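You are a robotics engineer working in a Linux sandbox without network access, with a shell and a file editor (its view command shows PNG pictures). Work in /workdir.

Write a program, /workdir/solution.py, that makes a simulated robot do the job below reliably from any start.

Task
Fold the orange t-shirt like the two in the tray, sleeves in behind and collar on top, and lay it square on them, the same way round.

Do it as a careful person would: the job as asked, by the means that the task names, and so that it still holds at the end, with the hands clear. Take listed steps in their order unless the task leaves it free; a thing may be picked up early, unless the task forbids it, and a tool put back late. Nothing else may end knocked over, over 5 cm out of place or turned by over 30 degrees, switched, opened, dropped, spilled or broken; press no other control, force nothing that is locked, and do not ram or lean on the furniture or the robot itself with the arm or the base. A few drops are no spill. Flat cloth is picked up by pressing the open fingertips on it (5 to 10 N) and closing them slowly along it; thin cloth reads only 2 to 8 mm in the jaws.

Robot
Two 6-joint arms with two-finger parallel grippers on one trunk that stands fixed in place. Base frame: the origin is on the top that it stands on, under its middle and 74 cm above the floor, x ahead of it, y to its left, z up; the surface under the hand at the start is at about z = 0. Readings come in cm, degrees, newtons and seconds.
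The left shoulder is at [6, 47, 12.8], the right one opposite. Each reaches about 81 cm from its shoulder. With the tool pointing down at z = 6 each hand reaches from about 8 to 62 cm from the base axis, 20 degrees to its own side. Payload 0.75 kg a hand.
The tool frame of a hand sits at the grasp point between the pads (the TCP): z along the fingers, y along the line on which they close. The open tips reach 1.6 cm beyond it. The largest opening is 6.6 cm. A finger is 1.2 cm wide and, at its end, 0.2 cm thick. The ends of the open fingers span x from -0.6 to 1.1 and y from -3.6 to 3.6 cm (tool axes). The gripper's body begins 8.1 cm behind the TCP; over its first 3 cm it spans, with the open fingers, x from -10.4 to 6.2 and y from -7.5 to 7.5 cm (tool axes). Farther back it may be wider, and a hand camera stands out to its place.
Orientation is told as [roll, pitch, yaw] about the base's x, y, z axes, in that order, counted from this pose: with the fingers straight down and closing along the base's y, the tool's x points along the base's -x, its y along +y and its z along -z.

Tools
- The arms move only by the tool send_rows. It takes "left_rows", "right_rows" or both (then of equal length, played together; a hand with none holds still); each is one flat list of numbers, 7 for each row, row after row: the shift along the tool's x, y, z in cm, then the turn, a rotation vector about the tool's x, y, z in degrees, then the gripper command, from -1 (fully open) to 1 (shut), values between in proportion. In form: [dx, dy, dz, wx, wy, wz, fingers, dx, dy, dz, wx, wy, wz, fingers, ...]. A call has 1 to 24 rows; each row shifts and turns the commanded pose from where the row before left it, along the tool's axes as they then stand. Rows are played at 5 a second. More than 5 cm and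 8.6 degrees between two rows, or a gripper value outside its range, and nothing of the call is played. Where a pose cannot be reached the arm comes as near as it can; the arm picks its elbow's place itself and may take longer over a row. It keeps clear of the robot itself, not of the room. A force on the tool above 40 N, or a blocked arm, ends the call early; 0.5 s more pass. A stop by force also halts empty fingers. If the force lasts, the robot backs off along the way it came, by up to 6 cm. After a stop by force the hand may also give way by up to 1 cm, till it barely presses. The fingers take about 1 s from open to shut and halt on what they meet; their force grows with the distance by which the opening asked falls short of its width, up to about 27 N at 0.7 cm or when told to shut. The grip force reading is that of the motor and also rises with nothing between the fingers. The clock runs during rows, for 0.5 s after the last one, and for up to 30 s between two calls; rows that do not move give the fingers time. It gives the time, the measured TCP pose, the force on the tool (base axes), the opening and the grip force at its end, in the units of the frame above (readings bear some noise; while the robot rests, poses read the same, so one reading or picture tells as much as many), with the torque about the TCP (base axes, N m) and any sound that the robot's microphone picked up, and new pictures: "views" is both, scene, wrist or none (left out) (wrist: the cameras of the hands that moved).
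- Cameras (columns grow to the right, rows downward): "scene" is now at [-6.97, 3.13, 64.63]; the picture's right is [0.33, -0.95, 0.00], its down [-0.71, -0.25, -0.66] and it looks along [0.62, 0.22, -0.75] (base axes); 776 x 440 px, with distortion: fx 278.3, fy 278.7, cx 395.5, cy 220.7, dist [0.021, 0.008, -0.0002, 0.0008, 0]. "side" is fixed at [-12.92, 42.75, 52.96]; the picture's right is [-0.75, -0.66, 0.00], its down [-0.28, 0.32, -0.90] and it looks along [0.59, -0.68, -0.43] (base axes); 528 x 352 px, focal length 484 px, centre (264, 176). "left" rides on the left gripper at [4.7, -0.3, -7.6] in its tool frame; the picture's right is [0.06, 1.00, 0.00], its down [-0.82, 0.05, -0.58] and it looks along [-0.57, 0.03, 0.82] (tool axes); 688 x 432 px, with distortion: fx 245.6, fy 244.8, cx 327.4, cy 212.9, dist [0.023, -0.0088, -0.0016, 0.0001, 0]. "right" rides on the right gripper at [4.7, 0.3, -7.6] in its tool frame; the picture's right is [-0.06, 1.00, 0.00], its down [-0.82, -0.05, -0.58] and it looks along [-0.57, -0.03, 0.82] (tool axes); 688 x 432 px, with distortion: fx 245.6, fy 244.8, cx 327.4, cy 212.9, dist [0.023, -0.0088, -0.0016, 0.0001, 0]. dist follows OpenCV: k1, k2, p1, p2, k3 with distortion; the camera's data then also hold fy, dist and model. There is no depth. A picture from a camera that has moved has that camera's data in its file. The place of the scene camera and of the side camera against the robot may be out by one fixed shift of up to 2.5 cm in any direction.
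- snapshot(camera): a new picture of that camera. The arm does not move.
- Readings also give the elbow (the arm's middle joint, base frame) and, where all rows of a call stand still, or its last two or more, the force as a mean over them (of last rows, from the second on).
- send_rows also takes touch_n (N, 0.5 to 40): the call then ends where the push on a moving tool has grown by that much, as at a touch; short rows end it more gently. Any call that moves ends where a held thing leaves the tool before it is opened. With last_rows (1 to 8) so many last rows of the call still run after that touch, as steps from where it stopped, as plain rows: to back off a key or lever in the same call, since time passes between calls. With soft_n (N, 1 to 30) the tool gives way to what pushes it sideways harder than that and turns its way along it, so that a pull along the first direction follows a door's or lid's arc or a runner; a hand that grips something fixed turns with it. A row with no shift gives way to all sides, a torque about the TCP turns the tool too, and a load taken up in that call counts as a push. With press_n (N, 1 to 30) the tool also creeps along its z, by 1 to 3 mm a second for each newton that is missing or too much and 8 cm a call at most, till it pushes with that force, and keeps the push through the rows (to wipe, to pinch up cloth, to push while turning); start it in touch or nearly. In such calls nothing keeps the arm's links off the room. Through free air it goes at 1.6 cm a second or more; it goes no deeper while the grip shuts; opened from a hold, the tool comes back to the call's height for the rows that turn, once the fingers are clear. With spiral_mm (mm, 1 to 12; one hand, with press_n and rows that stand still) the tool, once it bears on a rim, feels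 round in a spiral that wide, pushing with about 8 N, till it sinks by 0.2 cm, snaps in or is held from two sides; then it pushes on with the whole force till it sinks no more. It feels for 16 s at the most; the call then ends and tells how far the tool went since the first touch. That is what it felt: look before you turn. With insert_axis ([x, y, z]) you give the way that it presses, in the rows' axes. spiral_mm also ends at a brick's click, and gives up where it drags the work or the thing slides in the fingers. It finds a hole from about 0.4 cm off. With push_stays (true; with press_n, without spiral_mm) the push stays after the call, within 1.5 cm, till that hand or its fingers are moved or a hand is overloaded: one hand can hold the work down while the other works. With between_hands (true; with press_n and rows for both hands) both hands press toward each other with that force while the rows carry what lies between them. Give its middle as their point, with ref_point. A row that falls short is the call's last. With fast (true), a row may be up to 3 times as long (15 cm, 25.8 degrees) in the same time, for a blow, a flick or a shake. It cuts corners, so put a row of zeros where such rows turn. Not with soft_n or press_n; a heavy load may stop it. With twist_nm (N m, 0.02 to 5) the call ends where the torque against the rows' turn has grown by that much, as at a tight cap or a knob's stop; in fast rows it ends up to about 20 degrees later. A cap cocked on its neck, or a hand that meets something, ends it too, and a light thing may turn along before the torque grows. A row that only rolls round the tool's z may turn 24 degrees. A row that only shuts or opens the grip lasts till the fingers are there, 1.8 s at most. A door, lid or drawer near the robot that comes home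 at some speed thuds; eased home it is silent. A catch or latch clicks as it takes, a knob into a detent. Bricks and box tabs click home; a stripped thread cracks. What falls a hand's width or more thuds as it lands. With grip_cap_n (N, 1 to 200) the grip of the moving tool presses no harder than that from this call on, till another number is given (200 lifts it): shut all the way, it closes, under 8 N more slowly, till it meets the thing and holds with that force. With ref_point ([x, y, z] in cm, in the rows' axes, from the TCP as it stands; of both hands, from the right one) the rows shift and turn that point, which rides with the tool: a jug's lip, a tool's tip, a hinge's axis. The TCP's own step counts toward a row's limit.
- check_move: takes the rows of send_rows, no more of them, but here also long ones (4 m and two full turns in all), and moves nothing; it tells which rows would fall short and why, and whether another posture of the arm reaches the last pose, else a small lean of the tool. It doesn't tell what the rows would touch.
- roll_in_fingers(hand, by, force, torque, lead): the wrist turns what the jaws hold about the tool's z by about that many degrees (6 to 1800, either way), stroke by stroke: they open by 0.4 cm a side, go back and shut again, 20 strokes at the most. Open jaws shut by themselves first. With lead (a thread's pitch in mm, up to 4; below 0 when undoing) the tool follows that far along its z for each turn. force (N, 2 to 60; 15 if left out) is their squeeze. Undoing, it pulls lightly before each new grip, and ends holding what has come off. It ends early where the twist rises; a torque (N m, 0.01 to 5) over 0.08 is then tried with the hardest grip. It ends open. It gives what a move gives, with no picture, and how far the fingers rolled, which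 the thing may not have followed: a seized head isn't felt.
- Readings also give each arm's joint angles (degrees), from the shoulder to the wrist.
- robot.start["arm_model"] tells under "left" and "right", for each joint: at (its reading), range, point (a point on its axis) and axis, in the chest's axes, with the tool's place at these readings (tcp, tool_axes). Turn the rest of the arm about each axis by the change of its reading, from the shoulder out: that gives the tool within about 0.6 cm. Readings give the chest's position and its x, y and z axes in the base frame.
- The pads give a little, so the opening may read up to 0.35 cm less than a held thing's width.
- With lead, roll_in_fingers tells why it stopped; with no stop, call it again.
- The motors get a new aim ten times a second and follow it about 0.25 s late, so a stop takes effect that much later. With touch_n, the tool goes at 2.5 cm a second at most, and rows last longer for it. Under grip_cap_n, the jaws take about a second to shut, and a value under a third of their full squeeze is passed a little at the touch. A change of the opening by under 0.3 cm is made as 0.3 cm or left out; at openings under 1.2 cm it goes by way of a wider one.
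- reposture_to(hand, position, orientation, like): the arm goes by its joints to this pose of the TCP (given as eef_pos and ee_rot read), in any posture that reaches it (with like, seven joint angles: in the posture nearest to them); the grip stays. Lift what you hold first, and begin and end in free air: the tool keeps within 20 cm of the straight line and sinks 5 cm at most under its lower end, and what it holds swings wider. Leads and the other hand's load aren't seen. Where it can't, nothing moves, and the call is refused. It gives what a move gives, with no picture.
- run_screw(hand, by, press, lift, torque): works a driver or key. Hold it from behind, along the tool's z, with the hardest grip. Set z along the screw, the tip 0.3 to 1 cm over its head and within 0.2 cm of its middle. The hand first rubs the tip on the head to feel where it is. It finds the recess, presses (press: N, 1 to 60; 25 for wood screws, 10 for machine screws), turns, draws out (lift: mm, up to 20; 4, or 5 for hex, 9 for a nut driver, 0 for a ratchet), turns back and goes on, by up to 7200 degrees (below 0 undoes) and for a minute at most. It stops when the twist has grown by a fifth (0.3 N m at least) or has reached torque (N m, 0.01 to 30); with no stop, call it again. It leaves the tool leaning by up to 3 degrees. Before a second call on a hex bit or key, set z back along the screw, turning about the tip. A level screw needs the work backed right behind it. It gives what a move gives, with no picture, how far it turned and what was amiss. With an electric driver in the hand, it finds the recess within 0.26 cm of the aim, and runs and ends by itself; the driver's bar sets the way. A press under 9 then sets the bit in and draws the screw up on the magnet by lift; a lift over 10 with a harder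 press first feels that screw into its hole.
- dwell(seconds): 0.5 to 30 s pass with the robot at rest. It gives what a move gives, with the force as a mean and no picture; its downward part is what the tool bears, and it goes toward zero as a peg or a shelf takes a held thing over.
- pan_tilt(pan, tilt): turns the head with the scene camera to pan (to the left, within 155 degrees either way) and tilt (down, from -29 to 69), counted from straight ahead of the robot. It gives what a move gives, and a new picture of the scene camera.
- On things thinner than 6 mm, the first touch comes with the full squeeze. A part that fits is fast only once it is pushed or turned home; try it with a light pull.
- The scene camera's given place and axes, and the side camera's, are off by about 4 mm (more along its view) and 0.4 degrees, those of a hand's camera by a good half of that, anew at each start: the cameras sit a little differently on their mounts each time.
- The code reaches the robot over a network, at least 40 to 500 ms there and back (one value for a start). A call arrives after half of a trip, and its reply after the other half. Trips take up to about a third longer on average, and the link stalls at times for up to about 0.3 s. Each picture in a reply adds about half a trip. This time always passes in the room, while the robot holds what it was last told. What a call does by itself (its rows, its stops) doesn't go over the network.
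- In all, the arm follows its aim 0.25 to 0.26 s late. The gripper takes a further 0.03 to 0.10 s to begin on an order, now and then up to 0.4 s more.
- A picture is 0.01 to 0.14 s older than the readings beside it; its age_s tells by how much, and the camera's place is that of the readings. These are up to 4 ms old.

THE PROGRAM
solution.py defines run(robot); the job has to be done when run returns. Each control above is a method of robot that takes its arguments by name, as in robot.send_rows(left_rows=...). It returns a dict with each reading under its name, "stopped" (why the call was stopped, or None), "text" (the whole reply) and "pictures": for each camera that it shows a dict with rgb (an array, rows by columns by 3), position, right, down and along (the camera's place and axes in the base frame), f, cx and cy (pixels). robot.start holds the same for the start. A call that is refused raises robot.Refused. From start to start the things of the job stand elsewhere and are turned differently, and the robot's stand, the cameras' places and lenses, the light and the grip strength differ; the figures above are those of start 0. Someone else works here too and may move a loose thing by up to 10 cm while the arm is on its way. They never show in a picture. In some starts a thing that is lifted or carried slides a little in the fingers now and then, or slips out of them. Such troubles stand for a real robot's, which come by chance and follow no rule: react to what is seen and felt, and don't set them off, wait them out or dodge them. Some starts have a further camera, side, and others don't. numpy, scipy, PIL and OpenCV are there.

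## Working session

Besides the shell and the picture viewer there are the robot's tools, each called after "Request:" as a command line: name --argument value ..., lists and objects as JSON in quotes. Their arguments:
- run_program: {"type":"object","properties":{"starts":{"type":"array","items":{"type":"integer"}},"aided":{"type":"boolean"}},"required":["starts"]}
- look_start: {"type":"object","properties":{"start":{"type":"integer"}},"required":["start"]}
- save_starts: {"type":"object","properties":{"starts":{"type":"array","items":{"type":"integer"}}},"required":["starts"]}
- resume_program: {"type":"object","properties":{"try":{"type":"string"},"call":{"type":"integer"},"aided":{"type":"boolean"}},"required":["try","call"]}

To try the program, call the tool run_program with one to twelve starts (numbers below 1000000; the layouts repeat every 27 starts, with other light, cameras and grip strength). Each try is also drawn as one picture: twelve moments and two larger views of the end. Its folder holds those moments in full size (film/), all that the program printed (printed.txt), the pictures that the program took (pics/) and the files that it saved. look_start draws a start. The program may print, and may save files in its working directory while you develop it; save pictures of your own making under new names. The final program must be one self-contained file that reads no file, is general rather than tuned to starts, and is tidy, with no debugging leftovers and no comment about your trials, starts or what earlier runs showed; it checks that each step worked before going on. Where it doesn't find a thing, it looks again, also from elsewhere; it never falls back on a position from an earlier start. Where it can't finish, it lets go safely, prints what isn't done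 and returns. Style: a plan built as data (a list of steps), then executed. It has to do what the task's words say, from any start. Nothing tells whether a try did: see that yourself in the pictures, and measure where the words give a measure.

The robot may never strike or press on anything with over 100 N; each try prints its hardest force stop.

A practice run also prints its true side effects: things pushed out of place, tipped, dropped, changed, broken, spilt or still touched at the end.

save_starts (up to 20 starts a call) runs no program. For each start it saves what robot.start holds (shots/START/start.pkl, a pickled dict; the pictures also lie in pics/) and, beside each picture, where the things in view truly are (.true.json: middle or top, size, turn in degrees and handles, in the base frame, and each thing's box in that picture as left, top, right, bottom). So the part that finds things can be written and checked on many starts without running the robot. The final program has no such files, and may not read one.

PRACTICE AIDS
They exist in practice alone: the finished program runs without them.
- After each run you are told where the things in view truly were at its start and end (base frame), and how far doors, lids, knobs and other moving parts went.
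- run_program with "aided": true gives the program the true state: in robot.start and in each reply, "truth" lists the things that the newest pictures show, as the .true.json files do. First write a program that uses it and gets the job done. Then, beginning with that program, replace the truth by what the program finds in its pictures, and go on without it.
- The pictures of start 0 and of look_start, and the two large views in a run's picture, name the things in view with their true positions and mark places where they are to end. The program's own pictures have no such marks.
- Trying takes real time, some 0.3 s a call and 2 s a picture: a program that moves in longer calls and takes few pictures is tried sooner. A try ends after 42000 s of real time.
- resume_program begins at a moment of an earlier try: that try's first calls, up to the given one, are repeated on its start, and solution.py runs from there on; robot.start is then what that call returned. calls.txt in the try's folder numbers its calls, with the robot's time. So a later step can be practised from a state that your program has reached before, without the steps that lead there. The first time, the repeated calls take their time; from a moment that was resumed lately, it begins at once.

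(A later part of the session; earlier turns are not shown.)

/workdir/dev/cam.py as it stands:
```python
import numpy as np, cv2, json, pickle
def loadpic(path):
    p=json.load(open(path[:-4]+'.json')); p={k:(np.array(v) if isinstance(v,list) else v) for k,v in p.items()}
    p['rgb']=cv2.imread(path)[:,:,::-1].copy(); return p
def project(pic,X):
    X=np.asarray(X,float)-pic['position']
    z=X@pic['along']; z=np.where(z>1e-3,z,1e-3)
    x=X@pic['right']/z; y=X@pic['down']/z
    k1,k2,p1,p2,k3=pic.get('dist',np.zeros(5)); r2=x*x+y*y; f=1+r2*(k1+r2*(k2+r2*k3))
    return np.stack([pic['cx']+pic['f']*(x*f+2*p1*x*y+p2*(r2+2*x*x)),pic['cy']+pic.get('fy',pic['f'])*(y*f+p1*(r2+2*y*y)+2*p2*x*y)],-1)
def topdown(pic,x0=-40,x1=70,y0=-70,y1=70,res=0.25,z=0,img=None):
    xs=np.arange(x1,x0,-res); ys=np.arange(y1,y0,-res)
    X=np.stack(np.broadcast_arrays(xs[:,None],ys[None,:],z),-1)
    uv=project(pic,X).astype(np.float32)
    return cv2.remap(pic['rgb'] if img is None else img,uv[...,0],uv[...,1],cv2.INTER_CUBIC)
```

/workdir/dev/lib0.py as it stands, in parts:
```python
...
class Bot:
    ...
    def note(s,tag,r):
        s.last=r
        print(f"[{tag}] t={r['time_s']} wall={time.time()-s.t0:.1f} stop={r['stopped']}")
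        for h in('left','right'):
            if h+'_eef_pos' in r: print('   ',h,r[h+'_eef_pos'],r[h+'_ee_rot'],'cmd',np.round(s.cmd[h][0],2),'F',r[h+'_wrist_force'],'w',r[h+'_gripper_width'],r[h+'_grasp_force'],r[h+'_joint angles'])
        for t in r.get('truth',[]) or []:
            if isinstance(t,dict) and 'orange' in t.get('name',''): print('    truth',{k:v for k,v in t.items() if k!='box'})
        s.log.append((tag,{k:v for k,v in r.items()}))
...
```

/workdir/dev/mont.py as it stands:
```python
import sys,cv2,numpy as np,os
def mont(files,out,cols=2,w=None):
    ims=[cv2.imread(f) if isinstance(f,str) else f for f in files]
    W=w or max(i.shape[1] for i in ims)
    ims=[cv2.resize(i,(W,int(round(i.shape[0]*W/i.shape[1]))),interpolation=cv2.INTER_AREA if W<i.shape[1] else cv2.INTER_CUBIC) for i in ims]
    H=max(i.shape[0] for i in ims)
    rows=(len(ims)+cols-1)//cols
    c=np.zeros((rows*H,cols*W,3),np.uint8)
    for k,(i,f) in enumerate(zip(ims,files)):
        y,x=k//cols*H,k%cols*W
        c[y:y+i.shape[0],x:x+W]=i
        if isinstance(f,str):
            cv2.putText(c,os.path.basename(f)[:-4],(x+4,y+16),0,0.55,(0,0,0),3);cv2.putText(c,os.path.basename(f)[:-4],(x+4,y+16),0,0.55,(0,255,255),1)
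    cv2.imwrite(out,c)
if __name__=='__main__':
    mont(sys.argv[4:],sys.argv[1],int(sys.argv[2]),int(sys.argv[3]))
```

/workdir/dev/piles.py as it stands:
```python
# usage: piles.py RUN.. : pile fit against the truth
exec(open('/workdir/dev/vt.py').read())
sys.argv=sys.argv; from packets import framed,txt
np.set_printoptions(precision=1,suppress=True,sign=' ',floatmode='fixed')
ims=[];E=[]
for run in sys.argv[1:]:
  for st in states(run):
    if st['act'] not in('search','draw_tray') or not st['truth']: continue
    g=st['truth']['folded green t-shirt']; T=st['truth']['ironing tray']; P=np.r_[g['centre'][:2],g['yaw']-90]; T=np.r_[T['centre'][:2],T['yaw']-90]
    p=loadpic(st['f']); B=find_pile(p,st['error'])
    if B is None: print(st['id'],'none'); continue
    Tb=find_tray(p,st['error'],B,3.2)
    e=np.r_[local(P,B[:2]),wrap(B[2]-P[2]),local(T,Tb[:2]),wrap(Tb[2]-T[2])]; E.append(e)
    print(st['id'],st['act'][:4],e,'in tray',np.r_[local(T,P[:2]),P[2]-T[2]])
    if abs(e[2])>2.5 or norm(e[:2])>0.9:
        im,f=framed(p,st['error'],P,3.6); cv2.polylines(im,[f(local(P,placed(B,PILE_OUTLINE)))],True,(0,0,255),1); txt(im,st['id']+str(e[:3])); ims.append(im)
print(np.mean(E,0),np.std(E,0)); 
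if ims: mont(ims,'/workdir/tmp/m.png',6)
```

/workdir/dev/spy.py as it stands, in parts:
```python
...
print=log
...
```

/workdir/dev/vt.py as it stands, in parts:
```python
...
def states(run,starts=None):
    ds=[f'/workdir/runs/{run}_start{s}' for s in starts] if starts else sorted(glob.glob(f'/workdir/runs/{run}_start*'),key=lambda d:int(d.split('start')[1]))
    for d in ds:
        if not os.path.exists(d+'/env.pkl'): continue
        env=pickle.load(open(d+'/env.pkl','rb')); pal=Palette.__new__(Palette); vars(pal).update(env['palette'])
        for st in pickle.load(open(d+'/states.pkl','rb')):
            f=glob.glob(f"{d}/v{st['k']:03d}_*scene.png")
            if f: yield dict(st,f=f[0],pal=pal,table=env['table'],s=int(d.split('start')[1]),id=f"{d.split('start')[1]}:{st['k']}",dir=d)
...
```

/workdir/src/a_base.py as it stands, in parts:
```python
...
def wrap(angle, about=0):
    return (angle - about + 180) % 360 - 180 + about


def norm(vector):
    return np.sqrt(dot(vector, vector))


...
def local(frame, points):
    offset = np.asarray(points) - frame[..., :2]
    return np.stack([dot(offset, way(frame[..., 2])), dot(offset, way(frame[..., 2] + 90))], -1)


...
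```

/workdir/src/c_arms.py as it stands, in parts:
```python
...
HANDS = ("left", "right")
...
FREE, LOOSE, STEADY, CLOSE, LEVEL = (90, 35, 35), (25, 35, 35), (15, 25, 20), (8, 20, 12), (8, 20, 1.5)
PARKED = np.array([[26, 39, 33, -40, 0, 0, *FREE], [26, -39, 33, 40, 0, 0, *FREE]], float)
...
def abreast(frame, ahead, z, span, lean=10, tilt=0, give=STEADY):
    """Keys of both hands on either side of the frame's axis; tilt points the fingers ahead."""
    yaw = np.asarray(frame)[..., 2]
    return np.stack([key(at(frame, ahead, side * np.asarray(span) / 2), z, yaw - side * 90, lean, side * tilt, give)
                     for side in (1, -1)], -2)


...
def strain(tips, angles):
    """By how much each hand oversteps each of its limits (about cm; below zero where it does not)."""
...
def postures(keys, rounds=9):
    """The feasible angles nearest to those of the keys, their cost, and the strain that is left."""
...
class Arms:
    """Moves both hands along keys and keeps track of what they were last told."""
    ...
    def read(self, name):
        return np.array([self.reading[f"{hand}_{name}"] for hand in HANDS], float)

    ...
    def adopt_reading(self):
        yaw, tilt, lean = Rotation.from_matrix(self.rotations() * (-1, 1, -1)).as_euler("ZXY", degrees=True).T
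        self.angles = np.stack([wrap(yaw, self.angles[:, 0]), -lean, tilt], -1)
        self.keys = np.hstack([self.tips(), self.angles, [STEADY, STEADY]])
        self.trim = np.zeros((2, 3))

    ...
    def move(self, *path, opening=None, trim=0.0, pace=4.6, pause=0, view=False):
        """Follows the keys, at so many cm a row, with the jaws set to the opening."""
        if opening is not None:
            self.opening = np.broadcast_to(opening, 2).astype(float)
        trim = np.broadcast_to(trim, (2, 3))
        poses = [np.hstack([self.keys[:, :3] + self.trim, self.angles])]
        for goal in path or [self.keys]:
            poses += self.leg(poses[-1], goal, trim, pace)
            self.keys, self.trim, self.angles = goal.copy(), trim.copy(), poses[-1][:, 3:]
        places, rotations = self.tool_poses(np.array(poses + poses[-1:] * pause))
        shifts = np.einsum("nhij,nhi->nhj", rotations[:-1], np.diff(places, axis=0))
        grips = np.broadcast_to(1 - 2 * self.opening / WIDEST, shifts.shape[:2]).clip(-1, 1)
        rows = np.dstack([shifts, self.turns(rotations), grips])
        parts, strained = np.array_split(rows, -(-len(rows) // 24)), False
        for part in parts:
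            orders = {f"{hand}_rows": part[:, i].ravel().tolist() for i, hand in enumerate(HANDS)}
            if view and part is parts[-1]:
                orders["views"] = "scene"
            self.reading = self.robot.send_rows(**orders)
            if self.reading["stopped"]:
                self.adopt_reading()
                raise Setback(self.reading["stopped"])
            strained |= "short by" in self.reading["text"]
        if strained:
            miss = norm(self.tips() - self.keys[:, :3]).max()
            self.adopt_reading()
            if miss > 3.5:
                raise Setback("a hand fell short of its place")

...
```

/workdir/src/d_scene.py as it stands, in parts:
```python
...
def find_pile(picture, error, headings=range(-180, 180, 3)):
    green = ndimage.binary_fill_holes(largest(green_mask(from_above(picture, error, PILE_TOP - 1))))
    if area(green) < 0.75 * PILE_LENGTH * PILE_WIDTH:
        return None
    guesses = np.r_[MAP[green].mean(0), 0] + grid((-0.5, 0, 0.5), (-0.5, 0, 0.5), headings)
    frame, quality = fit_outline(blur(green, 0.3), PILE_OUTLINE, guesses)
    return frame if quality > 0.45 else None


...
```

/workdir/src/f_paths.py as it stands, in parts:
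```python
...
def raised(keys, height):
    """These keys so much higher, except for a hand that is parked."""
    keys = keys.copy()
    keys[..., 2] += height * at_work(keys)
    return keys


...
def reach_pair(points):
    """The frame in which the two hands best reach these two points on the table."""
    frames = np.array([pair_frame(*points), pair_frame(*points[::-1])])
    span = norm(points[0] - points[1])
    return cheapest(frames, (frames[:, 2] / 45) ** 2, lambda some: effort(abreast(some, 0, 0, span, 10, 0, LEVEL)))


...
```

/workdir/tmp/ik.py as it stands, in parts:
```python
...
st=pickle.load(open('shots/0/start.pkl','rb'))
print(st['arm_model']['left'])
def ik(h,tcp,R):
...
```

View /workdir/tmp/m.png

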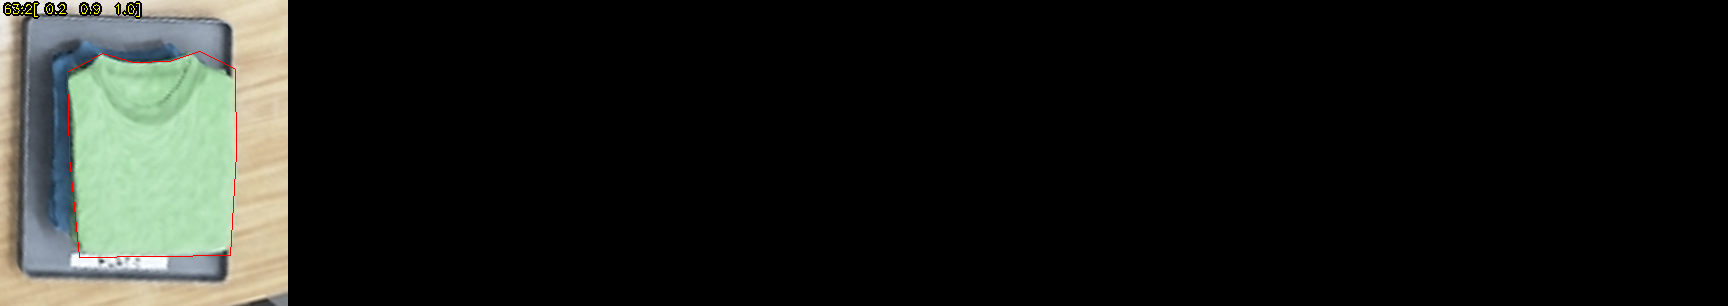

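```bash
cd /workdir && sed -i 's/green_mask(from_above(picture, error, PILE_TOP - 1))/green_mask(from_above(picture, error, PILE_TOP - 0.5))/' src/d_scene.py && python3 dev/piles.py 028 032 | tail -1; cat > tmp/x.py <<'E'
exec(open('/workdir/dev/vt.py').read())
np.set_printoptions(precision=1,suppress=True,sign=' ',floatmode='fixed')
def fr(st,n): g=st['truth'][n]; return np.r_[g['centre'][:2],g['yaw']-90]
for run in ('028','032'):
  prev=None
  for st in states(run):
    if st['act']=='fold_sides' and st.get('on_pile'):
        print(st['id'],*[np.r_[local(fr(prev,n),fr(st,n)[:2]),wrap(fr(st,n)[2]-fr(prev,n)[2])] for n in('folded green t-shirt','folded blue t-shirt','ironing tray')])
        if st['s'] in (63,72):
            for k,tag,r in pickle.load(open(st['dir']+'/rec.pkl','rb')):
                if st['k0']<k<=st['k'] and r.get('truth'): print('    ',k,tag,[(t['centre'],t['yaw'],t['tilt']) for t in r['truth'] if 'green' in t['name']])
    prev=st
E
python3 tmp/x.py; grep -A32 ">>> fold_sides" runs/032_start63/log.txt | cut -c1-200
```

```text
[-0.1  0.2  0.8 -0.0  0.1  0.1] [ 0.3  0.1  0.4  0.1  0.1  0.4]
14:47 [ 0.0  0.0  0.0] [ 0.0  0.0  0.0] [ 0.0  0.0  0.0]
15:48 [ 0.0  0.0  0.0] [ 0.0  0.0  0.0] [ 0.0  0.0  0.0]
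17:81 [-0.0 -0.1  0.0] [ 0.0  0.0  0.0] [ 0.0  0.0  0.0]
20:59 [ 0.0  0.0  0.0] [ 0.0  0.0  0.0] [ 0.0  0.0  0.0]
23:69 [ 0.0  0.0  0.0] [ 0.0  0.0  0.0] [ 0.0  0.0  0.0]
31:54 [ 0.0  0.0  0.0] [ 0.0  0.0  0.0] [ 0.0  0.0  0.0]
35:47 [ 0.0  0.0  0.0] [ 0.0  0.0  0.0] [ 0.0  0.0  0.0]
37:72 [-0.1 -0.0  0.0] [-0.1 -0.0 -1.0] [-0.2 -0.0  0.0]
39:50 [ 0.0  0.0  0.0] [ 0.0  0.0  0.0] [ 0.0  0.0  0.0]
54:58 [ 0.0  0.0  0.0] [ 0.0  0.0  0.0] [ 0.0  0.0  0.0]
55:59 [ 0.0  0.0  0.0] [ 0.0  0.0  0.0] [ 0.0  0.0  0.0]
56:58 [ 0.0  0.0  0.0] [ 0.0  0.0  0.0] [ 0.0  0.0  0.0]
60:59 [-0.1 -0.1  0.0] [ 0.1 -0.1  0.0] [ 0.0  0.0  0.0]
61:83 [ 0.0  0.0  0.0] [ 0.0  0.0  0.0] [ 0.0  0.0  0.0]
63:63 [-0.2 -0.8 -3.0] [-0.1 -0.5 -4.0] [ 0.0  0.0  0.0]
     36 fold_sides.pinch [([28.8, 28.3, 3.5], 5.0, 0)]
     37 fold_sides.pinch [([28.8, 28.3, 3.5], 5.0, 0)]
     38 pinch.shut [([28.8, 28.3, 3.5], 5.0, 0)]
     39 attempt.fold_sides []
     40 fold_sides.lay_square [([28.8, 28.3, 3.5], 5.0, 0)]
     41 fold_sides.lay_square [([28.8, 28.3, 3.5], 5.0, 0)]
     42 fold_sides.lay_square [([28.8, 28.3, 3.5], 5.0, 0)]
     43 fold_sides.lay_square [([28.8, 28.3, 3.5], 5.0, 0)]
     44 fold_sides.lay_square [([28.8, 28.3, 3.5], 5.0, 0)]
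     45 fold_sides.lay_square [([28.8, 28.3, 3.5], 5.0, 0)]
     46 fold_sides.lay_square [([28.8, 28.3, 3.5], 5.0, 0)]
     47 fold_sides.lay_square [([28.1, 28.3, 3.5], 2.0, 0)]
     48 fold_sides.lay_square [([28.1, 28.3, 3.5], 2.0, 0)]
     49 fold_sides.lay_square [([28.1, 28.3, 3.5], 2.0, 0)]
     50 fold_sides.lay_square [([28.1, 28.3, 3.5], 2.0, 0)]
     51 fold_sides.lay_square [([28.1, 28.3, 3.5], 2.0, 0)]
     52 fold_sides.lay_square [([28.1, 28.3, 3.5], 2.0, 0)]
     53 fold_sides.lay_square [([28.0, 28.4, 3.5], 2.0, 0)]
     54 fold_sides.lay_square [([28.0, 28.4, 3.5], 2.0, 0)]
     55 fold_sides.lay_square [([28.0, 28.4, 3.5], 2.0, 0)]
     56 fold_sides.lay_square [([28.0, 28.4, 3.5], 2.0, 0)]
     57 fold_sides.lay_square [([28.0, 28.4, 3.5], 2.0, 0)]
     58 fold_sides.lay_square [([28.0, 28.4, 3.5], 2.0, 0)]
     59 fold_sides.release [([28.0, 28.4, 3.5], 2.0, 0)]
     60 fold_sides.release [([28.0, 28.4, 3.5], 2.0, 0)]
     61 attempt.fold_sides [([28.0, 28.4, 3.5], 2.0, 0)]
     62 attempt.fold_sides [([28.0, 28.4, 3.5], 2.0, 0)]
     63 attempt.look [([28.0, 28.4, 3.5], 2.0, 0)]
64:63 [ 0.0  0.0  0.0] [ 0.0  0.0  0.0] [ 0.0  0.0  0.0]
65:56 [ 0.0  0.0  0.0] [ 0.0  0.0  0.0] [ 0.0  0.0  0.0]
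72:58 [ 0.8 -0.8 -5.0] [ 0.9 -0.3 -5.0] [ 0.0  0.0  0.0]
     36 fold_sides.pinch [([37.6, 22.1, 3.5], -9.0, 0)]
     37 fold_sides.pinch [([37.6, 22.1, 3.5], -9.0, 0)]
     38 pinch.shut [([37.6, 22.1, 3.5], -9.0, 0)]
     39 attempt.fold_sides [([37.6, 22.1, 3.5], -9.0, 0)]
     40 fold_sides.lay_square [([37.6, 22.1, 3.5], -9.0, 0)]
     41 fold_sides.lay_square [([37.6, 22.1, 3.5], -9.0, 0)]
     42 fold_sides.lay_square [([37.6, 22.1, 3.5], -9.0, 0)]
     43 fold_sides.lay_square [([37.6, 22.1, 3.5], -9.0, 0)]
     44 fold_sides.lay_square [([37.6, 22.1, 3.5], -9.0, 0)]
     45 fold_sides.lay_square [([37.6, 22.1, 3.5], -9.0, 0)]
     46 fold_sides.lay_square [([37.6, 22.1, 3.5], -9.0, 0)]
     47 fold_sides.lay_square [([37.6, 22.1, 3.5], -9.0, 0)]
     48 fold_sides.lay_square [([37.6, 22.1, 3.5], -9.0, 0)]
     49 fold_sides.lay_square [([37.6, 22.1, 3.5], -9.0, 0)]
     50 fold_sides.lay_square [([37.6, 22.1, 3.5], -9.0, 0)]
     51 fold_sides.lay_square [([37.6, 22.1, 3.5], -9.0, 0)]
     52 fold_sides.lay_square [([37.6, 22.1, 3.5], -9.0, 0)]
     53 fold_sides.lay_square [([37.6, 22.1, 3.5], -9.0, 0)]
     54 fold_sides.release [([37.5, 22.1, 3.4], -9.0, 0)]
     55 fold_sides.release [([36.7, 21.4, 3.5], -14.0, 0)]
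     56 attempt.fold_sides [([36.7, 21.4, 3.5], -14.0, 0)]
     57 attempt.fold_sides [([36.7, 21.4, 3.5], -14.0, 0)]
     58 attempt.look [([36.7, 21.4, 3.5], -14.0, 0)]
75:58 [-0.1 -0.1  0.0] [-0.1 -0.1  0.0] [ 0.0  0.0  0.0]
76:67 [ 0.0  0.0  0.0] [ 0.0  0.0  0.0] [ 0.0  0.0  0.0]
>>> fold_sides
36 fold_sides.pinch t=98.2 |l 30.9,-0.0,3.7 F3 w6.4 |r 20.4,-9.2,3.9 F3 w4.49
37 fold_sides.pinch t=99.6 |l 30.9,-0.6,0.4 F17 w6.4 |r 20.7,-8.7,0.8 F20 w4.52
38 pinch.shut t=101.9 |l 30.8,-0.7,0.4 F14 w0.7 |r 20.8,-8.5,0.7 F18 w0.55
39 attempt.fold_sides t=104.5 |l 36.7,-7.5,30.9 F3 w0.62 |r 26.4,-16.6,33.1 F-7 w0.55
40 fold_sides.lay_square t=108.7 |l 22.8,32.6,38.6 F5 w0.62 |r 23.4,18.0,38.5 F1 w0.51
41 fold_sides.lay_square t=111.9 |l 39.3,34.4,21.7 F-3 w0.62 |r 41.3,19.8,21.8 F0 w0.51
42 fold_sides.lay_square t=114.9 |l 22.6,31.9,7.4 F2 w0.62 |r 24.0,18.0,6.0 F-0 w0.47
43 fold_sides.lay_square t=115.9 |l 22.4,32.4,7.0 F0 w0.62 |r 23.4,18.0,6.4 F-4 w0.47
LAY 1 1 [0.0, 0.0, 0.0] [[0.2, -1.7], [-5.4, -2.9], [-0.6, -1.6], [-0.4, -6.9]] [-0.8, -0.9, -0.1] True
44 fold_sides.lay_square t=118.7 |l 30.7,33.6,30.4 F-6 w0.59 |r 32.1,19.3,28.0 F1 w0.39
45 fold_sides.lay_square t=120.7 |l 23.4,30.7,38.2 F-4 w0.59 |r 26.6,16.9,36.1 F-3 w0.39
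46 fold_sides.lay_square t=123.8 |l 39.5,34.3,22.1 F-2 w0.59 |r 42.0,19.6,24.6 F1 w0.39
47 fold_sides.lay_square t=127.0 |l 22.7,32.0,7.4 F2 w0.55 |r 24.1,18.1,5.9 F1 w0.39
48 fold_sides.lay_square t=128.0 |l 22.5,32.5,6.9 F0 w0.55 |r 23.5,18.1,6.5 F-3 w0.39
LAY 1 1 [1.2, 6.9, 0.1] [[0.4, 1.8], [-5.1, -2.9], [0.4, -1.8], [-0.7, -6.9]] [1.1, 0.7, 0.5] True
49 fold_sides.lay_square t=130.8 |l 30.7,33.6,30.5 F-6 w0.55 |r 32.2,19.3,27.7 F-3 w0.35
50 fold_sides.lay_square t=132.8 |l 22.1,32.5,38.3 F-4 w0.55 |r 23.9,18.6,36.2 F-1 w0.35
51 fold_sides.lay_square t=135.8 |l 38.7,34.5,22.1 F-2 w0.55 |r 40.3,19.6,24.3 F1 w0.35
52 fold_sides.lay_square t=138.8 |l 22.7,32.4,7.5 F2 w0.55 |r 24.1,18.4,6.1 F1 w0.35
53 fold_sides.lay_square t=139.8 |l 22.4,32.9,6.9 F1 w0.55 |r 23.4,18.4,6.3 F-3 w0.35
LAY 1 1 [-0.5, 1.7, -0.4] [[0.4, 1.8], [-5.1, -3.2], [0.9, -2.1], [-0.9, -6.6]] [1.1, 0.7, 0.9] True
54 fold_sides.lay_square t=142.8 |l 30.6,34.0,30.6 F-6 w0.55 |r 32.3,19.8,27.8 F0 w0.31
55 fold_sides.lay_square t=144.8 |l 20.9,34.8,38.3 F-5 w0.55 |r 21.3,20.6,35.8 F-2 w0.31
56 fold_sides.lay_square t=147.8 |l 37.9,35.0,22.1 F-2 w0.55 |r 38.6,20.0,24.6 F2 w0.31
57 fold_sides.lay_square t=150.9 |l 22.5,33.1,7.4 F2 w0.55 |r 24.2,19.2,5.9 F2 w0.31
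58 fold_sides.lay_square t=151.8 |l 22.3,33.7,6.9 F0 w0.55 |r 23.3,19.2,6.3 F-3 w0.31
LAY 1 1 [-2.1, -3.6, -1.1] [[-0.3, 0.8], [-4.8, -3.4], [0.7, -2.8], [-0.2, -5.9]] [0.2, 0.6, 0.4] True
59 fold_sides.release t=154.2 |l 22.2,33.3,7.0 F-1 w2.42 |r 23.4,19.0,6.2 F-2 w2.42
60 fold_sides.release t=155.7 |l 18.3,34.2,15.2 F-4 w2.42 |r 19.4,18.4,16.8 F-4 w2.42
61 attempt.fold_sides t=159.4 |l 22.5,35.9,12.2 F-4 w3.55 |r 24.2,18.8,10.1 F-2 w3.51
62 attempt.fold_sides t=162.6 |l 34.3,37.0,11.9 F-4 w3.55 |r 36.0,20.0,9.6 F-4 w3.51
63 attempt.look t=166.6
```

```bash
cd /workdir && for f in dev/e{1,2,3,4,5,6,7,8,9,10,11,12}.py; do echo "== $f"; grep -E "^def |#" $f | cut -c1-150 | head -14; done; ls runs | awk -F_ '{print $1}' | uniq -c | tr '\n' ' '; which gcc cc clang g++; python3 -c "import numba" ; python3 -c "import mujoco"
```

```text
== dev/e1.py
def run(robot):
== dev/e2.py
def run(robot):
== dev/e3.py
def run(robot):
== dev/e4.py
def flatten(b):
def lowest(b):
def run(robot):
== dev/e5.py
def park(b,hands=HANDS,tag='park',views='scene',up=10):
def diagonal(b):
def vedge(u): return 1.3+(u-6.5)*0.32 if u<15 else 4+(u-15)*0.7
def yoke(b,j):
def frame(b):
def spread(b,o,u,v,us,inset,y0=-7):
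def fold(b,items,tag,lean=0,zend=1.2,hk=0.7,width=4.0):
def run(robot):
== dev/e6.py
def park(b,hands=HANDS,tag='park',views='scene',up=10):
def wrap(a): return (a+180)%360-180
def held(b,hands=HANDS): return all(b.last[h+'_gripper_width']>0.05 for h in hands)
def diagonal(b):
def pair(b,pl,pr,width=4.0,lean=0):
def carry(b,tag,keys,span,**kw):
def swing(m0,a0,z0,m1,a1,z1,ol=0):
def spread(b,c0,c1,span,H,tag,first):
def frame(b):
def run(robot):
    # side folds
    # half fold
== dev/e7.py
def wrap(a): return (a+180)%360-180
def show(b):
def run(robot):
== dev/e8.py
def tray_move(b,c1,yaw1,side=-1):
def run(robot):
== dev/e9.py
def run(robot):
== dev/e10.py
def run(robot):
== dev/e11.py
def ikj(h,tip,R):
def run(robot):
== dev/e12.py
def ikj(h,tip,R):
def run(robot):
      1 003       1 004       1 005       6 006       2 007       1 008       8 009      12 010      12 011       4 012       1 013       1 014       1 015       1 016       1 017       1 018       1 019       1 020       2 021       1 022      12 023       6 024      12 025       1 026       1 027      12 028       1 029       1 030       1 031      12 032 which: no gcc in (/usr/local/sbin:/usr/local/bin:/usr/sbin:/usr/bin:/sbin:/bin)
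which: no cc in (/usr/local/sbin:/usr/local/bin:/usr/sbin:/usr/bin:/sbin:/bin)
which: no clang in (/usr/local/sbin:/usr/local/bin:/usr/sbin:/usr/bin:/sbin:/bin)
which: no g++ in (/usr/local/sbin:/usr/local/bin:/usr/sbin:/usr/bin:/sbin:/bin)
Traceback (most recent call last):
  File "<string>", line 1, in <module>
    import numba
ModuleNotFoundError: No module named 'numba'
```

```bash
cd /workdir && ls -d runs/01[2-9]_* runs/02[0-2]_* runs/026* runs/027* runs/029* runs/030* runs/031*; sed -n '/def run/,$p' dev/e6.py | tail -40; cat > tmp/x.py <<'E'
exec(open('/workdir/dev/vt.py').read())
ims=[]
for d in sorted(glob.glob('/workdir/runs/01[2-9]_*')+glob.glob('/workdir/runs/02[0-2]_*')):
    f=sorted(glob.glob(d+'/film/*.png'))
    im=cv2.imread(f[-1]); h,w=im.shape[:2]; im=cv2.resize(im,(420,int(420*h/w))); cv2.putText(im,d[14:],(3,13),0,0.5,(0,0,255),1); ims.append(im)
mont(ims,'/workdir/tmp/m.png',4)
E
python3 tmp/x.py
```

```text
runs/012_start12
runs/012_start19
runs/012_start34
runs/012_start36
runs/013_start19
runs/014_start19
runs/015_start19
runs/016_start19
runs/017_start19
runs/018_start19
runs/019_start19
runs/020_start19
runs/021_start0
runs/021_start19
runs/022_start19
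runs/026_start4
runs/027_start4
runs/029_start39
runs/030_start39
runs/031_start39
    b.go('open',left=gcmd(2.2),right=gcmd(2.2))
    carry(b,'out',[(B-21*d,90,3,tl,0),(B-22*d,90,10,tl/2,0)],span)
    park(b,tag='strip')
    # half fold
    n=np.array(b.shirt['neck'][:2]); sy=np.sign(n[1]+6); y=n[1]-sy*20.5
    x=n[0]; log('mid',x,y)
    near,far=np.array([x-7.3,y]),np.array([x+7.3,y])
    pl,pr=(near,far) if sy<0 else (far,near)
    pair(b,pl,pr,width=V['width']+0.5,lean=24)
    a=180 if sy<0 else 0; span=15
    carry(b,'hang',swing((pl+pr)/2,a,10,[x,y],a,24,24)[::3]+swing(np.array([x,y]),a,24,[20,-2],90,24,24)[1:],span,views='scene')
    b.snap('left','hang')
    tl=np.array([V['tilt'],0])
    carry(b,'lay',[([21,-2],90,21,O,24),([41,-2],90,2.5,tl,24)],span,step=3.0)
    b.go('open',left=gcmd(2.5),right=gcmd(2.5))
    carry(b,'out',[([44,-2],90,4,tl,24),([44,-2],90,11,O,24)],span)
    park(b,tag='packet')
    g=b.truth['folded green t-shirt']; c=np.array(g['centre'][:2]); a=dirv(g['yaw']-90); turn=wrap(ang(a))
    n=np.array(b.shirt['neck'][:2]); X=np.array([1.,0]); Y=np.array([0,1.]); al=np.array([-a[1],a[0]])
    if V['carry']=='fold':
        p=n+18.5*X; b.pinch({'left':(p,-90)},width=5)
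        b.go('lift',left=[W(p-10*X,12),W(p-12*X,29)],views='scene')
        b.go('carry',left=[W(c-11*a,29,-90+turn)],hold=2,views='scene')
        b.go('lay',left=[W(c-10*a,25),W(c+10*a,6.5,lean=25*a)],step=2.5); e=a
    elif V['carry']=='collar':
        p=n+1.0*X; b.pinch({'left':(p,-90)},width=5)
        b.go('lift',left=[W(p+10*X,12),W(p+12*X,27)],views='scene')
        b.go('carry',left=[W(c+11*a,27,-90+turn)],hold=2,views='scene')
        b.go('lay',left=[W(c+10*a,23),W(c-8*a,6.5,lean=-25*a)],step=2.5); e=-a
    else:
        p=n+9.5*X+8*Y; b.pinch({'left':(p,0)},width=5)
        b.go('lift',left=[W(p-9*Y,11),W(p-10*Y,26)],views='scene')
        b.go('carry',left=[W(c-9*al,26,turn)],hold=2,views='scene')
        b.go('lay',left=[W(c-8*al,22),W(c+8.5*al,6.5,lean=25*al)],step=2.5); e=al
    b.go('open',left=gcmd(3.0))
    b.go('up',left=[W(b.aim('left')[:2]+2*e,12),W(c+[0,-5],24,0,lean=0)],views='wrist')
    b.go('end',left=W([22,10],30,-45),views='scene')
VARIANTS={}
for i,s in enumerate([1,6,12,16,19,27,28,33,34,36,24,25]):
    VARIANTS[s]=dict(side=(1,-1)[i%2],uf=9.0,inset=(1.8,1.2,2.4)[i%3],width=(4,3)[i//2%2],h=(16,17.5)[i//3%2],over=0,tilt=(40,0,25)[i//4%3],carry=('fold','collar','side','fold')[i%4])Traceback (most recent call last):
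  File "/workdir/tmp/x.py", line 5, in <module>
    im=cv2.imread(f[-1]); h,w=im.shape[:2]; im=cv2.resize(im,(420,int(420*h/w))); cv2.putText(im,d[14:],(3,13),0,0.5,(0,0,255),1); ims.append(im)
                  ~^^^^
IndexError: list index out of range
```

View /workdir/tmp/m.png

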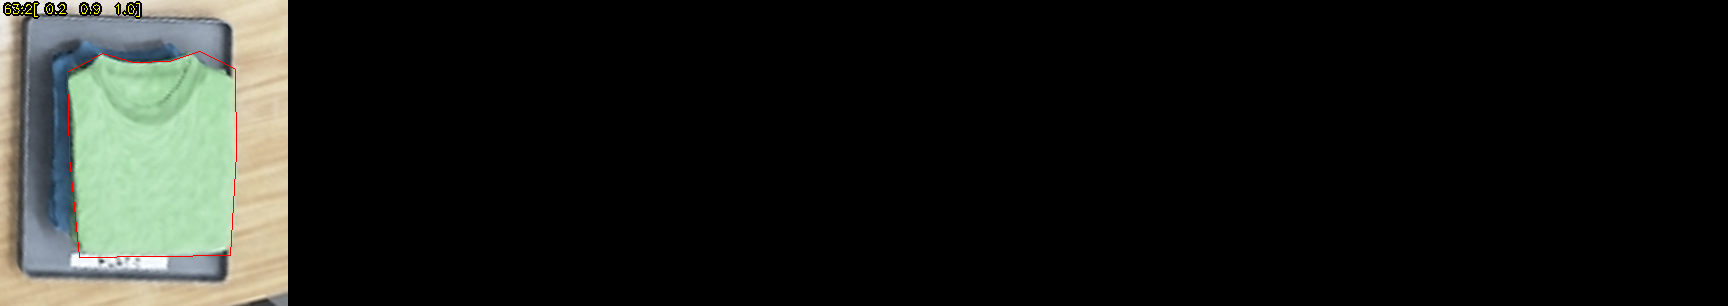

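```bash
cd /workdir && cat > tmp/x.py <<'E'
exec(open('/workdir/dev/vt.py').read())
np.set_printoptions(precision=1,suppress=True,sign=' ',floatmode='fixed',linewidth=200)
S=pickle.load(open('/workdir/shots/0/start.pkl','rb'))
m=S['arm_model']['right']; print(m.keys() if isinstance(m,dict) else m); print([j['range'] for j in m['joints']])
for d in sorted(glob.glob('/workdir/runs/028_*')+glob.glob('/workdir/runs/032_*')):
    for k,tag,r in pickle.load(open(d+'/rec.pkl','rb')):
        if 'short by' in r['text']:
            l=[l for l in r['text'].split('\n') if 'short by' in l][0]; h=l.split()[0]; i=HANDS.index(h)
            a=Arms.__new__(Arms); a.reading=r; a.angles=np.array([[-90,0,0],[90,0,0.]]); a.adopt_reading()
            print(d[14:],k,tag,h,l[l.index('(')+1:-1][-60:],r[h+'_joint angles'],a.keys[i,:6],strain(a.keys[:,:3],a.keys[:,3:6])[i,:7])
E
python3 tmp/x.py
```

```text
dict_keys(['at', 'range', 'point', 'axis', 'slides', 'tcp', 'tool_axes'])Traceback (most recent call last):
  File "/workdir/tmp/x.py", line 4, in <module>
    m=S['arm_model']['right']; print(m.keys() if isinstance(m,dict) else m); print([j['range'] for j in m['joints']])
                                                                                                        ~^^^^^^^^^^
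KeyError: 'joints'
```

```bash
cd /workdir && sed -i "s/print(\[j\['range'\] for j in m\['joints'\]\])/print(m)/" tmp/x.py && python3 tmp/x.py
```

```text
dict_keys(['at', 'range', 'point', 'axis', 'slides', 'tcp', 'tool_axes'])
{'at': [50.32, 8.21, 0.0, 76.91, 0.03, 95.68, 50.26], 'range': [[-175.0, 175.0], [-104.0, 70.0], [0.0, 0.0], [2.0, 178.0], [-175.0, 175.0], [-105.0, 126.0], [-175.0, 175.0]], 'point': [[6.0, -47.0, -4.8], [6.0, -47.0, 0.0], [6.0, -47.0, 0.0], [12.5, -39.17, 28.85], [25.22, -23.83, 30.55], [31.58, -16.16, 31.4], [31.49, -16.27, 20.93]], 'axis': [[0.0, 0.0, 1.0], [-0.7696, 0.6385, 0.0], [0.0, 0.0, 0.0], [-0.7696, 0.6385, 0.0], [0.6362, 0.7668, 0.0851], [-0.7696, 0.6385, 0.0005], [-0.0093, -0.0105, -0.9999]], 'slides': [False, False, False, False, False, False, False], 'tcp': [31.41, -16.37, 11.43], 'tool_axes': [[-1.0, -0.0002, 0.0085], [-0.0003, 0.9999, -0.0105], [-0.0085, -0.0105, -0.9999]]}
028_start17 57 fold_half.release left would meet the robot's body; short by 0.2 cm and 7.0 degrees [96.7, 65.8, 0.0, 13.8, -38.4, 84.2, 41.9] [ 11.8 -18.6   8.9 -47.3  38.8  16.4] [  2.6 -44.3  -4.3 -14.8 -19.6 -18.8 -37.4]
028_start20 38 fold_half.release left row 7: the arm is stretched; short by 0.4 cm and 8.0 degrees [94.7, 63.3, 0.0, 16.8, -31.2, 83.4, 48.5] [ 11.8 -18.4   8.5 -42.9  34.4   7.9] [  2.5 -44.0  -4.6 -14.9 -19.4 -20.3 -35.9]
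028_start23 38 fold_half.release left would meet the robot's body; short by 0.3 cm and 7.0 degrees [94.3, 55.4, 0.0, 41.2, -25.8, 69.6, 66.9] [ 10.1 -16.7   2.5 -33.7  28.5  -1.0] [  0.5 -42.9  -3.5 -16.5 -17.9 -20.9 -31.7]
028_start31 13 hang_by_two.pinch right row 2: the arm is stretched; short by 0.8 cm and 8.0 degrees [60.5, 51.6, 0.0, 16.7, 4.4, 100.9, -85.9] [ 33.7   5.2  16.7 147.2   5.0 -10.5] [  2.5 -40.1  -8.5  -9.6 -24.7 -23.9 -25.1]
028_start31 16 hang_by_two.pinch right row 2: the arm is stretched; short by 0.6 cm and 5.0 degrees [61.5, 52.8, 0.0, 13.6, 3.1, 102.7, -87.4] [ 33.2   5.4  17.0 149.6   3.5 -10.7] [  2.6 -40.0  -8.6  -9.5 -24.8 -24.0 -24.6]
028_start37 8 open_out.hang_by_two left would meet the robot's body; short by 2.3 cm and 5.0 degrees [122.7, 11.7, 0.0, 45.4, -7.9, 95.4, 31.3] [-16.9   5.9  38.3 -90.6  27.4  -8.2] [ -0.1 -22.1 -18.1  -7.9 -26.5 -23.7 -43.5]
028_start37 9 open_out.hang_by_two left would meet the robot's body; short by 1.3 cm and 6.0 degrees [122.2, 10.1, 0.0, 49.2, -6.1, 92.1, 30.9] [-17.2   5.8  37.8 -91.8  27.7  -9.7] [ -0.7 -21.9 -18.6  -9.0 -25.3 -23.9 -43.7]
028_start37 12 let_go.trail right  end (1 is at the shoulder); short by 1.3 cm and 8.0 degrees [151.8, -35.2, 0.0, 95.4, -68.7, 125.6, 66.0] [  8.6 -29.9  43.9  41.2  56.7  -7.3] [-13.0   1.4 -33.7   2.3 -36.6  -9.9 -32.0]
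028_start37 13 let_go.trail right  end (1 is at the shoulder); short by 0.4 cm and 3.0 degrees [87.9, -18.6, 0.0, 74.3, -41.0, 125.4, 28.4] [ 18.2 -29.4  42.0  30.3  22.5 -25.4] [ -6.3  -5.8 -28.1   2.1 -36.4 -16.3 -44.5]
028_start37 43 fold_half.release left would meet the robot's body; short by 0.3 cm and 7.0 degrees [93.5, 55.9, 0.0, 42.0, -24.8, 69.7, 66.4] [ 10.6 -16.2   1.3 -33.2  27.1  -0.1] [  0.4 -42.9  -3.3 -16.5 -17.9 -21.0 -31.8]
028_start39 13 hang_by_two.pinch right row 1: the arm is stretched; short by 1.0 cm and 7.0 degrees [59.5, 51.9, 0.0, 14.8, 6.0, 103.4, -85.0] [ 33.8   4.5  17.3 145.8   6.5  -9.4] [  2.6 -39.9  -8.7  -9.1 -25.2 -23.9 -25.3]
028_start39 87 hang_by_two.pinch left would meet the robot's body; short by 2.3 cm and 0.0 degrees [101.0, 8.6, 0.0, 132.2, -86.2, 23.9, 114.4] [  6.7   4.7   2.7 -64.5  43.5  -0.6] [-28.2 -14.3 -19.1 -31.7  -2.6  -4.5 -15.8]
032_start61 17 hang_by_two.pinch right ow 15: the arm is stretched; short by 0.8 cm and 3.0 degrees [57.6, 51.4, 0.0, 15.1, 10.9, 103.7, -81.9] [ 33.8   4.3  17.9 142.1  11.4  -8.5] [  2.6 -39.7  -8.9  -8.9 -25.4 -23.6 -26.0]
032_start61 18 hang_by_two.pinch right row 1: the arm is stretched; short by 0.7 cm and 7.0 degrees [57.8, 52.4, 0.0, 13.3, 10.3, 104.5, -82.6] [ 33.9   4.3  17.8 142.9  10.7  -8.7] [  2.6 -39.7  -8.8  -8.9 -25.4 -23.7 -25.7]
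032_start61 20 hang_by_two.pinch right ow 15: the arm is stretched; short by 0.4 cm and 1.0 degrees [59.1, 51.8, 0.0, 16.1, 7.2, 102.0, -83.8] [ 33.9   4.8  16.9 144.3   7.9  -9.4] [  2.5 -40.0  -8.6  -9.3 -25.0 -23.8 -25.6]
032_start61 21 hang_by_two.pinch right row 1: the arm is stretched; short by 0.8 cm and 7.0 degrees [59.3, 53.0, 0.0, 15.2, 6.5, 102.6, -84.6] [ 34.0   4.8  16.1 145.1   7.1  -8.6] [  2.6 -40.4  -8.3  -9.3 -25.0 -23.9 -25.4]
032_start61 28 hang_by_two.pinch right row 1: the arm is stretched; short by 0.6 cm and 6.0 degrees [59.0, 52.1, 0.0, 13.9, 8.1, 103.4, -85.7] [ 33.7   4.8  17.7 146.5   8.3 -10.1] [  2.6 -39.8  -8.8  -9.2 -25.1 -23.8 -24.9]
032_start64 19 hang_by_two.release left would meet the robot's body; short by 0.5 cm and 4.0 degrees [90.3, 14.4, 0.0, 117.2, -19.5, 24.8, 9.6] [  8.8   2.3   1.1 -94.5  24.0  10.7] [-21.6 -20.6 -17.1 -31.5  -2.9 -11.8 -50.8]
032_start64 30 hang_by_two.release left would meet the robot's body; short by 0.3 cm and 2.0 degrees [90.5, 14.2, 0.0, 115.9, -18.5, 26.5, 8.7] [  8.6   2.0   1.7 -94.4  23.7  10.6] [-21.0 -21.1 -17.2 -30.9  -3.5 -12.4 -51.0]
032_start64 40 fold_half.release left would meet the robot's body; short by 0.3 cm and 3.0 degrees [94.0, 51.4, 0.0, 46.8, -27.6, 68.8, 55.2] [ 11.0 -15.6   3.8 -44.3  29.0   6.3] [ -0.3 -41.9  -4.8 -16.7 -17.6 -20.5 -35.6]
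```

```bash
cd /workdir && cat > tmp/x.py <<'E'
exec(open('/workdir/dev/vt.py').read())
np.set_printoptions(precision=1,suppress=True,sign=' ',floatmode='fixed',linewidth=200)
pts=np.array([[34.5,14.8],[10,12.8]]); c,pair=reach_pair(pts); print(c,pair)
K=raised(abreast(pair,0,0,norm(pts[0]-pts[1]),10,0,LEVEL),13)
keys=np.linspace(PARKED,K,20); a,c,l=postures(keys,14)
for k,x,y in zip(keys,a,l): print(k[1,:6],k[1,6:],x[1],strain(k[:,:3],x)[1],y.round(1))
E
python3 tmp/x.py
```

```text
9.57489505117754 [ 22.2  13.8 -85.3]
[ 26.0 -39.0  33.0  40.0   0.0   0.0] [ 90.0  35.0  35.0] [ 40.0   0.0   0.0] [-11.0  -6.5 -29.5  -1.9 -32.4 -22.4 -47.9 -34.8 -34.0 -59.6] -1.9
[ 25.2 -36.3  31.9  38.1   0.5   0.0] [ 85.7  34.2  33.2] [ 38.1   0.5   0.0] [-11.8  -6.8 -29.6  -2.8 -31.5 -22.7 -51.0 -32.1 -32.9 -55.2] -2.8
[ 24.3 -33.5  30.9  36.3   1.1   0.0] [ 81.4  33.4  31.5] [ 36.3   1.1   0.0] [-12.5  -7.3 -29.5  -3.7 -30.6 -23.0 -54.0 -29.3 -31.8 -50.9] -3.7
[ 23.5 -30.8  29.8  34.4   1.6   0.0] [ 77.1  32.6  29.7] [ 34.4   1.6   0.0] [-12.9  -8.2 -29.1  -4.7 -29.7 -23.3 -51.2 -26.6 -30.8 -46.8] -4.7
[ 22.6 -28.1  28.8  32.6   2.1   0.0] [ 72.7  31.8  27.9] [ 32.6   2.1   0.0] [-13.2  -9.4 -28.6  -5.6 -28.7 -23.6 -48.5 -24.0 -29.7 -42.7] -5.5
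[ 21.8 -25.4  27.7  30.7   2.6   0.0] [ 68.4  31.1  26.2] [ 30.7   2.6   0.0] [-13.2 -10.9 -27.9  -6.5 -27.8 -23.7 -46.1 -21.3 -28.6 -38.9] -6.4
[ 20.9 -22.6  26.7  28.8   3.2   0.0] [ 64.1  30.3  24.4] [ 28.8   3.2   0.0] [-13.1 -12.6 -26.9  -7.4 -26.9 -23.9 -43.8 -18.8 -27.5 -35.1] -7.2
[ 20.1 -19.9  25.6  27.0   3.7   0.0] [ 59.8  29.5  22.7] [ 27.0   3.7   0.0] [-12.7 -14.4 -25.9  -8.2 -26.1 -23.9 -41.7 -16.3 -26.4 -31.4] -7.9
[ 19.3 -17.2  24.6  25.1   4.2   0.0] [ 55.5  28.7  20.9] [ 25.1   4.2   0.0] [-12.2 -16.4 -24.7  -8.9 -25.4 -24.0 -39.8 -13.9 -25.4 -27.9] -8.6
[ 18.4 -14.5  23.5  23.3   4.7   0.0] [ 51.2  27.9  19.1] [ 23.3   4.7   0.0] [-11.4 -18.6 -23.4  -9.5 -24.8 -24.0 -38.0 -11.7 -24.3 -24.6] -9.2
[ 17.6 -11.7  22.5  21.4   5.3   0.0] [ 46.8  27.1  17.4] [ 21.4   5.3   0.0] [-10.5 -20.9 -22.0 -10.0 -24.3 -23.9 -36.4  -9.6 -23.2 -21.3] -9.6
[16.7 -9.0 21.4 19.5  5.8  0.0] [ 42.5  26.3  15.6] [ 19.5   5.8   0.0] [ -9.3 -23.3 -20.4 -10.3 -24.0 -23.9 -34.9  -7.9 -22.1 -18.2] -7.9
[15.9 -6.3 20.4 17.7  6.3  0.0] [ 38.2  25.5  13.8] [ 17.7   6.3   0.0] [ -8.0 -25.7 -18.8 -10.4 -23.9 -23.9 -33.5  -6.4 -21.0 -15.2] -6.4
[15.1 -3.6 19.3 15.8  6.8  0.0] [ 33.9  24.7  12.1] [ 15.8   6.8   0.0] [ -6.5 -28.2 -17.1 -10.4 -24.0 -23.9 -32.2  -4.3 -19.9 -12.3] -4.3
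[14.2 -0.8 18.3 14.0  7.4  0.0] [ 29.6  23.9  10.3] [ 14.0   7.4   0.0] [ -4.9 -30.8 -15.3 -10.1 -24.2 -23.9 -31.0  -2.6 -18.9  -9.7] -2.6
[ 13.4   1.9  17.2  12.1   7.9   0.0] [ 25.3  23.2   8.6] [ 12.1   7.9   0.0] [ -3.1 -33.5 -13.3  -9.5 -24.8 -23.8 -29.9  -1.5 -17.8  -7.4] -1.5
[ 12.5   4.6  16.2  10.2   8.4   0.0] [ 20.9  22.4   6.8] [ 10.2   8.4   0.0] [ -1.2 -36.2 -11.0  -8.6 -25.7 -23.8 -28.9  -0.9 -16.7  -5.5] -0.9
[ 11.7   7.3  15.1   8.4   8.9   0.0] [ 16.6  21.6   5.0] [ 11.9   8.3   2.2] [  0.0 -38.0  -9.2  -8.7 -25.6 -23.8 -29.1   0.0 -15.6  -4.2] 0.0
[ 10.8  10.1  14.1   6.5   9.5   0.0] [ 12.3  20.8   3.3] [ 21.2   8.5   6.9] [  0.1 -38.6  -8.7 -10.9 -23.4 -23.9 -31.9   0.1 -14.4  -3.6] 0.1
[ 10.0  12.8  13.0   4.7  10.0   0.0] [  8.0  20.0   1.5] [ 49.0  13.9   6.4] [  0.3 -39.4  -7.9 -12.8 -21.5 -23.7 -40.8   0.4 -13.0  -6.4] 0.4
```

```bash
cd /workdir && sed -i 's/c,pair=reach_pair(pts); print(c,pair)/pair=pair_frame(*pts[::-1])/' tmp/x.py && python3 tmp/x.py | tail -9
```

```text
[ 30.9  -7.9  21.4 123.8   5.8   0.0] [ 42.5  26.3  15.6] [ 123.8    5.8    0.0] [ -3.4 -30.6 -15.3  -7.9 -26.5 -23.8 -31.3 -19.3 -22.1 -16.8] -3.4
[ 31.4  -5.0  20.4 131.4   6.3   0.0] [ 38.2  25.5  13.8] [ 131.4    6.3    0.0] [ -1.6 -33.4 -13.0  -7.1 -27.2 -23.7 -29.2 -19.0 -21.0 -13.7] -1.6
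[ 31.8  -2.2  19.3 139.0   6.8   0.0] [ 33.9  24.7  12.1] [138.1   7.7  -1.0] [  0.0 -35.8 -10.8  -6.5 -27.8 -23.6 -27.4 -19.0 -19.9 -11.0] 0.0
[  32.3    0.6   18.3  146.6    7.4    0.0] [ 29.6  23.9  10.3] [137.7  13.7  -4.9] [  0.0 -36.7 -10.2  -8.6 -25.7 -23.5 -27.1 -20.0 -18.3  -9.6] 0.0
[  32.7    3.5   17.2  154.2    7.9    0.0] [ 25.3  23.2   8.6] [135.3  18.8  -8.4] [  0.0 -37.5  -9.6 -10.8 -23.5 -23.1 -27.3 -21.1 -16.7  -8.2] 0.0
[  33.2    6.3   16.2  161.8    8.4    0.0] [ 20.9  22.4   6.8] [170.4 -13.6 -15.5] [  0.1 -38.1  -9.1 -13.3 -21.0 -23.4 -20.1 -14.4 -15.3  -4.9] 0.1
[  33.6    9.1   15.1  169.4    8.9    0.0] [ 16.6  21.6   5.0] [192.8 -36.2  -3.1] [  0.0 -39.6  -7.8 -15.2 -19.2 -20.4 -15.9 -10.7 -10.8  -3.0] 0.0
[  34.1   12.0   14.1  177.1    9.5    0.0] [ 12.3  20.8   3.3] [199.1 -43.1  -2.0] [  0.0 -40.5  -6.9 -17.6 -16.8 -18.6 -15.6  -9.5  -8.0  -0.4] 0.0
[  34.5   14.8   13.0  184.7   10.0    0.0] [  8.0  20.0   1.5] [201.5 -54.3  -0.4] [  0.1 -41.6  -5.4 -19.6 -14.7 -15.0 -18.1  -7.6  -3.9   0.0] 0.1
```

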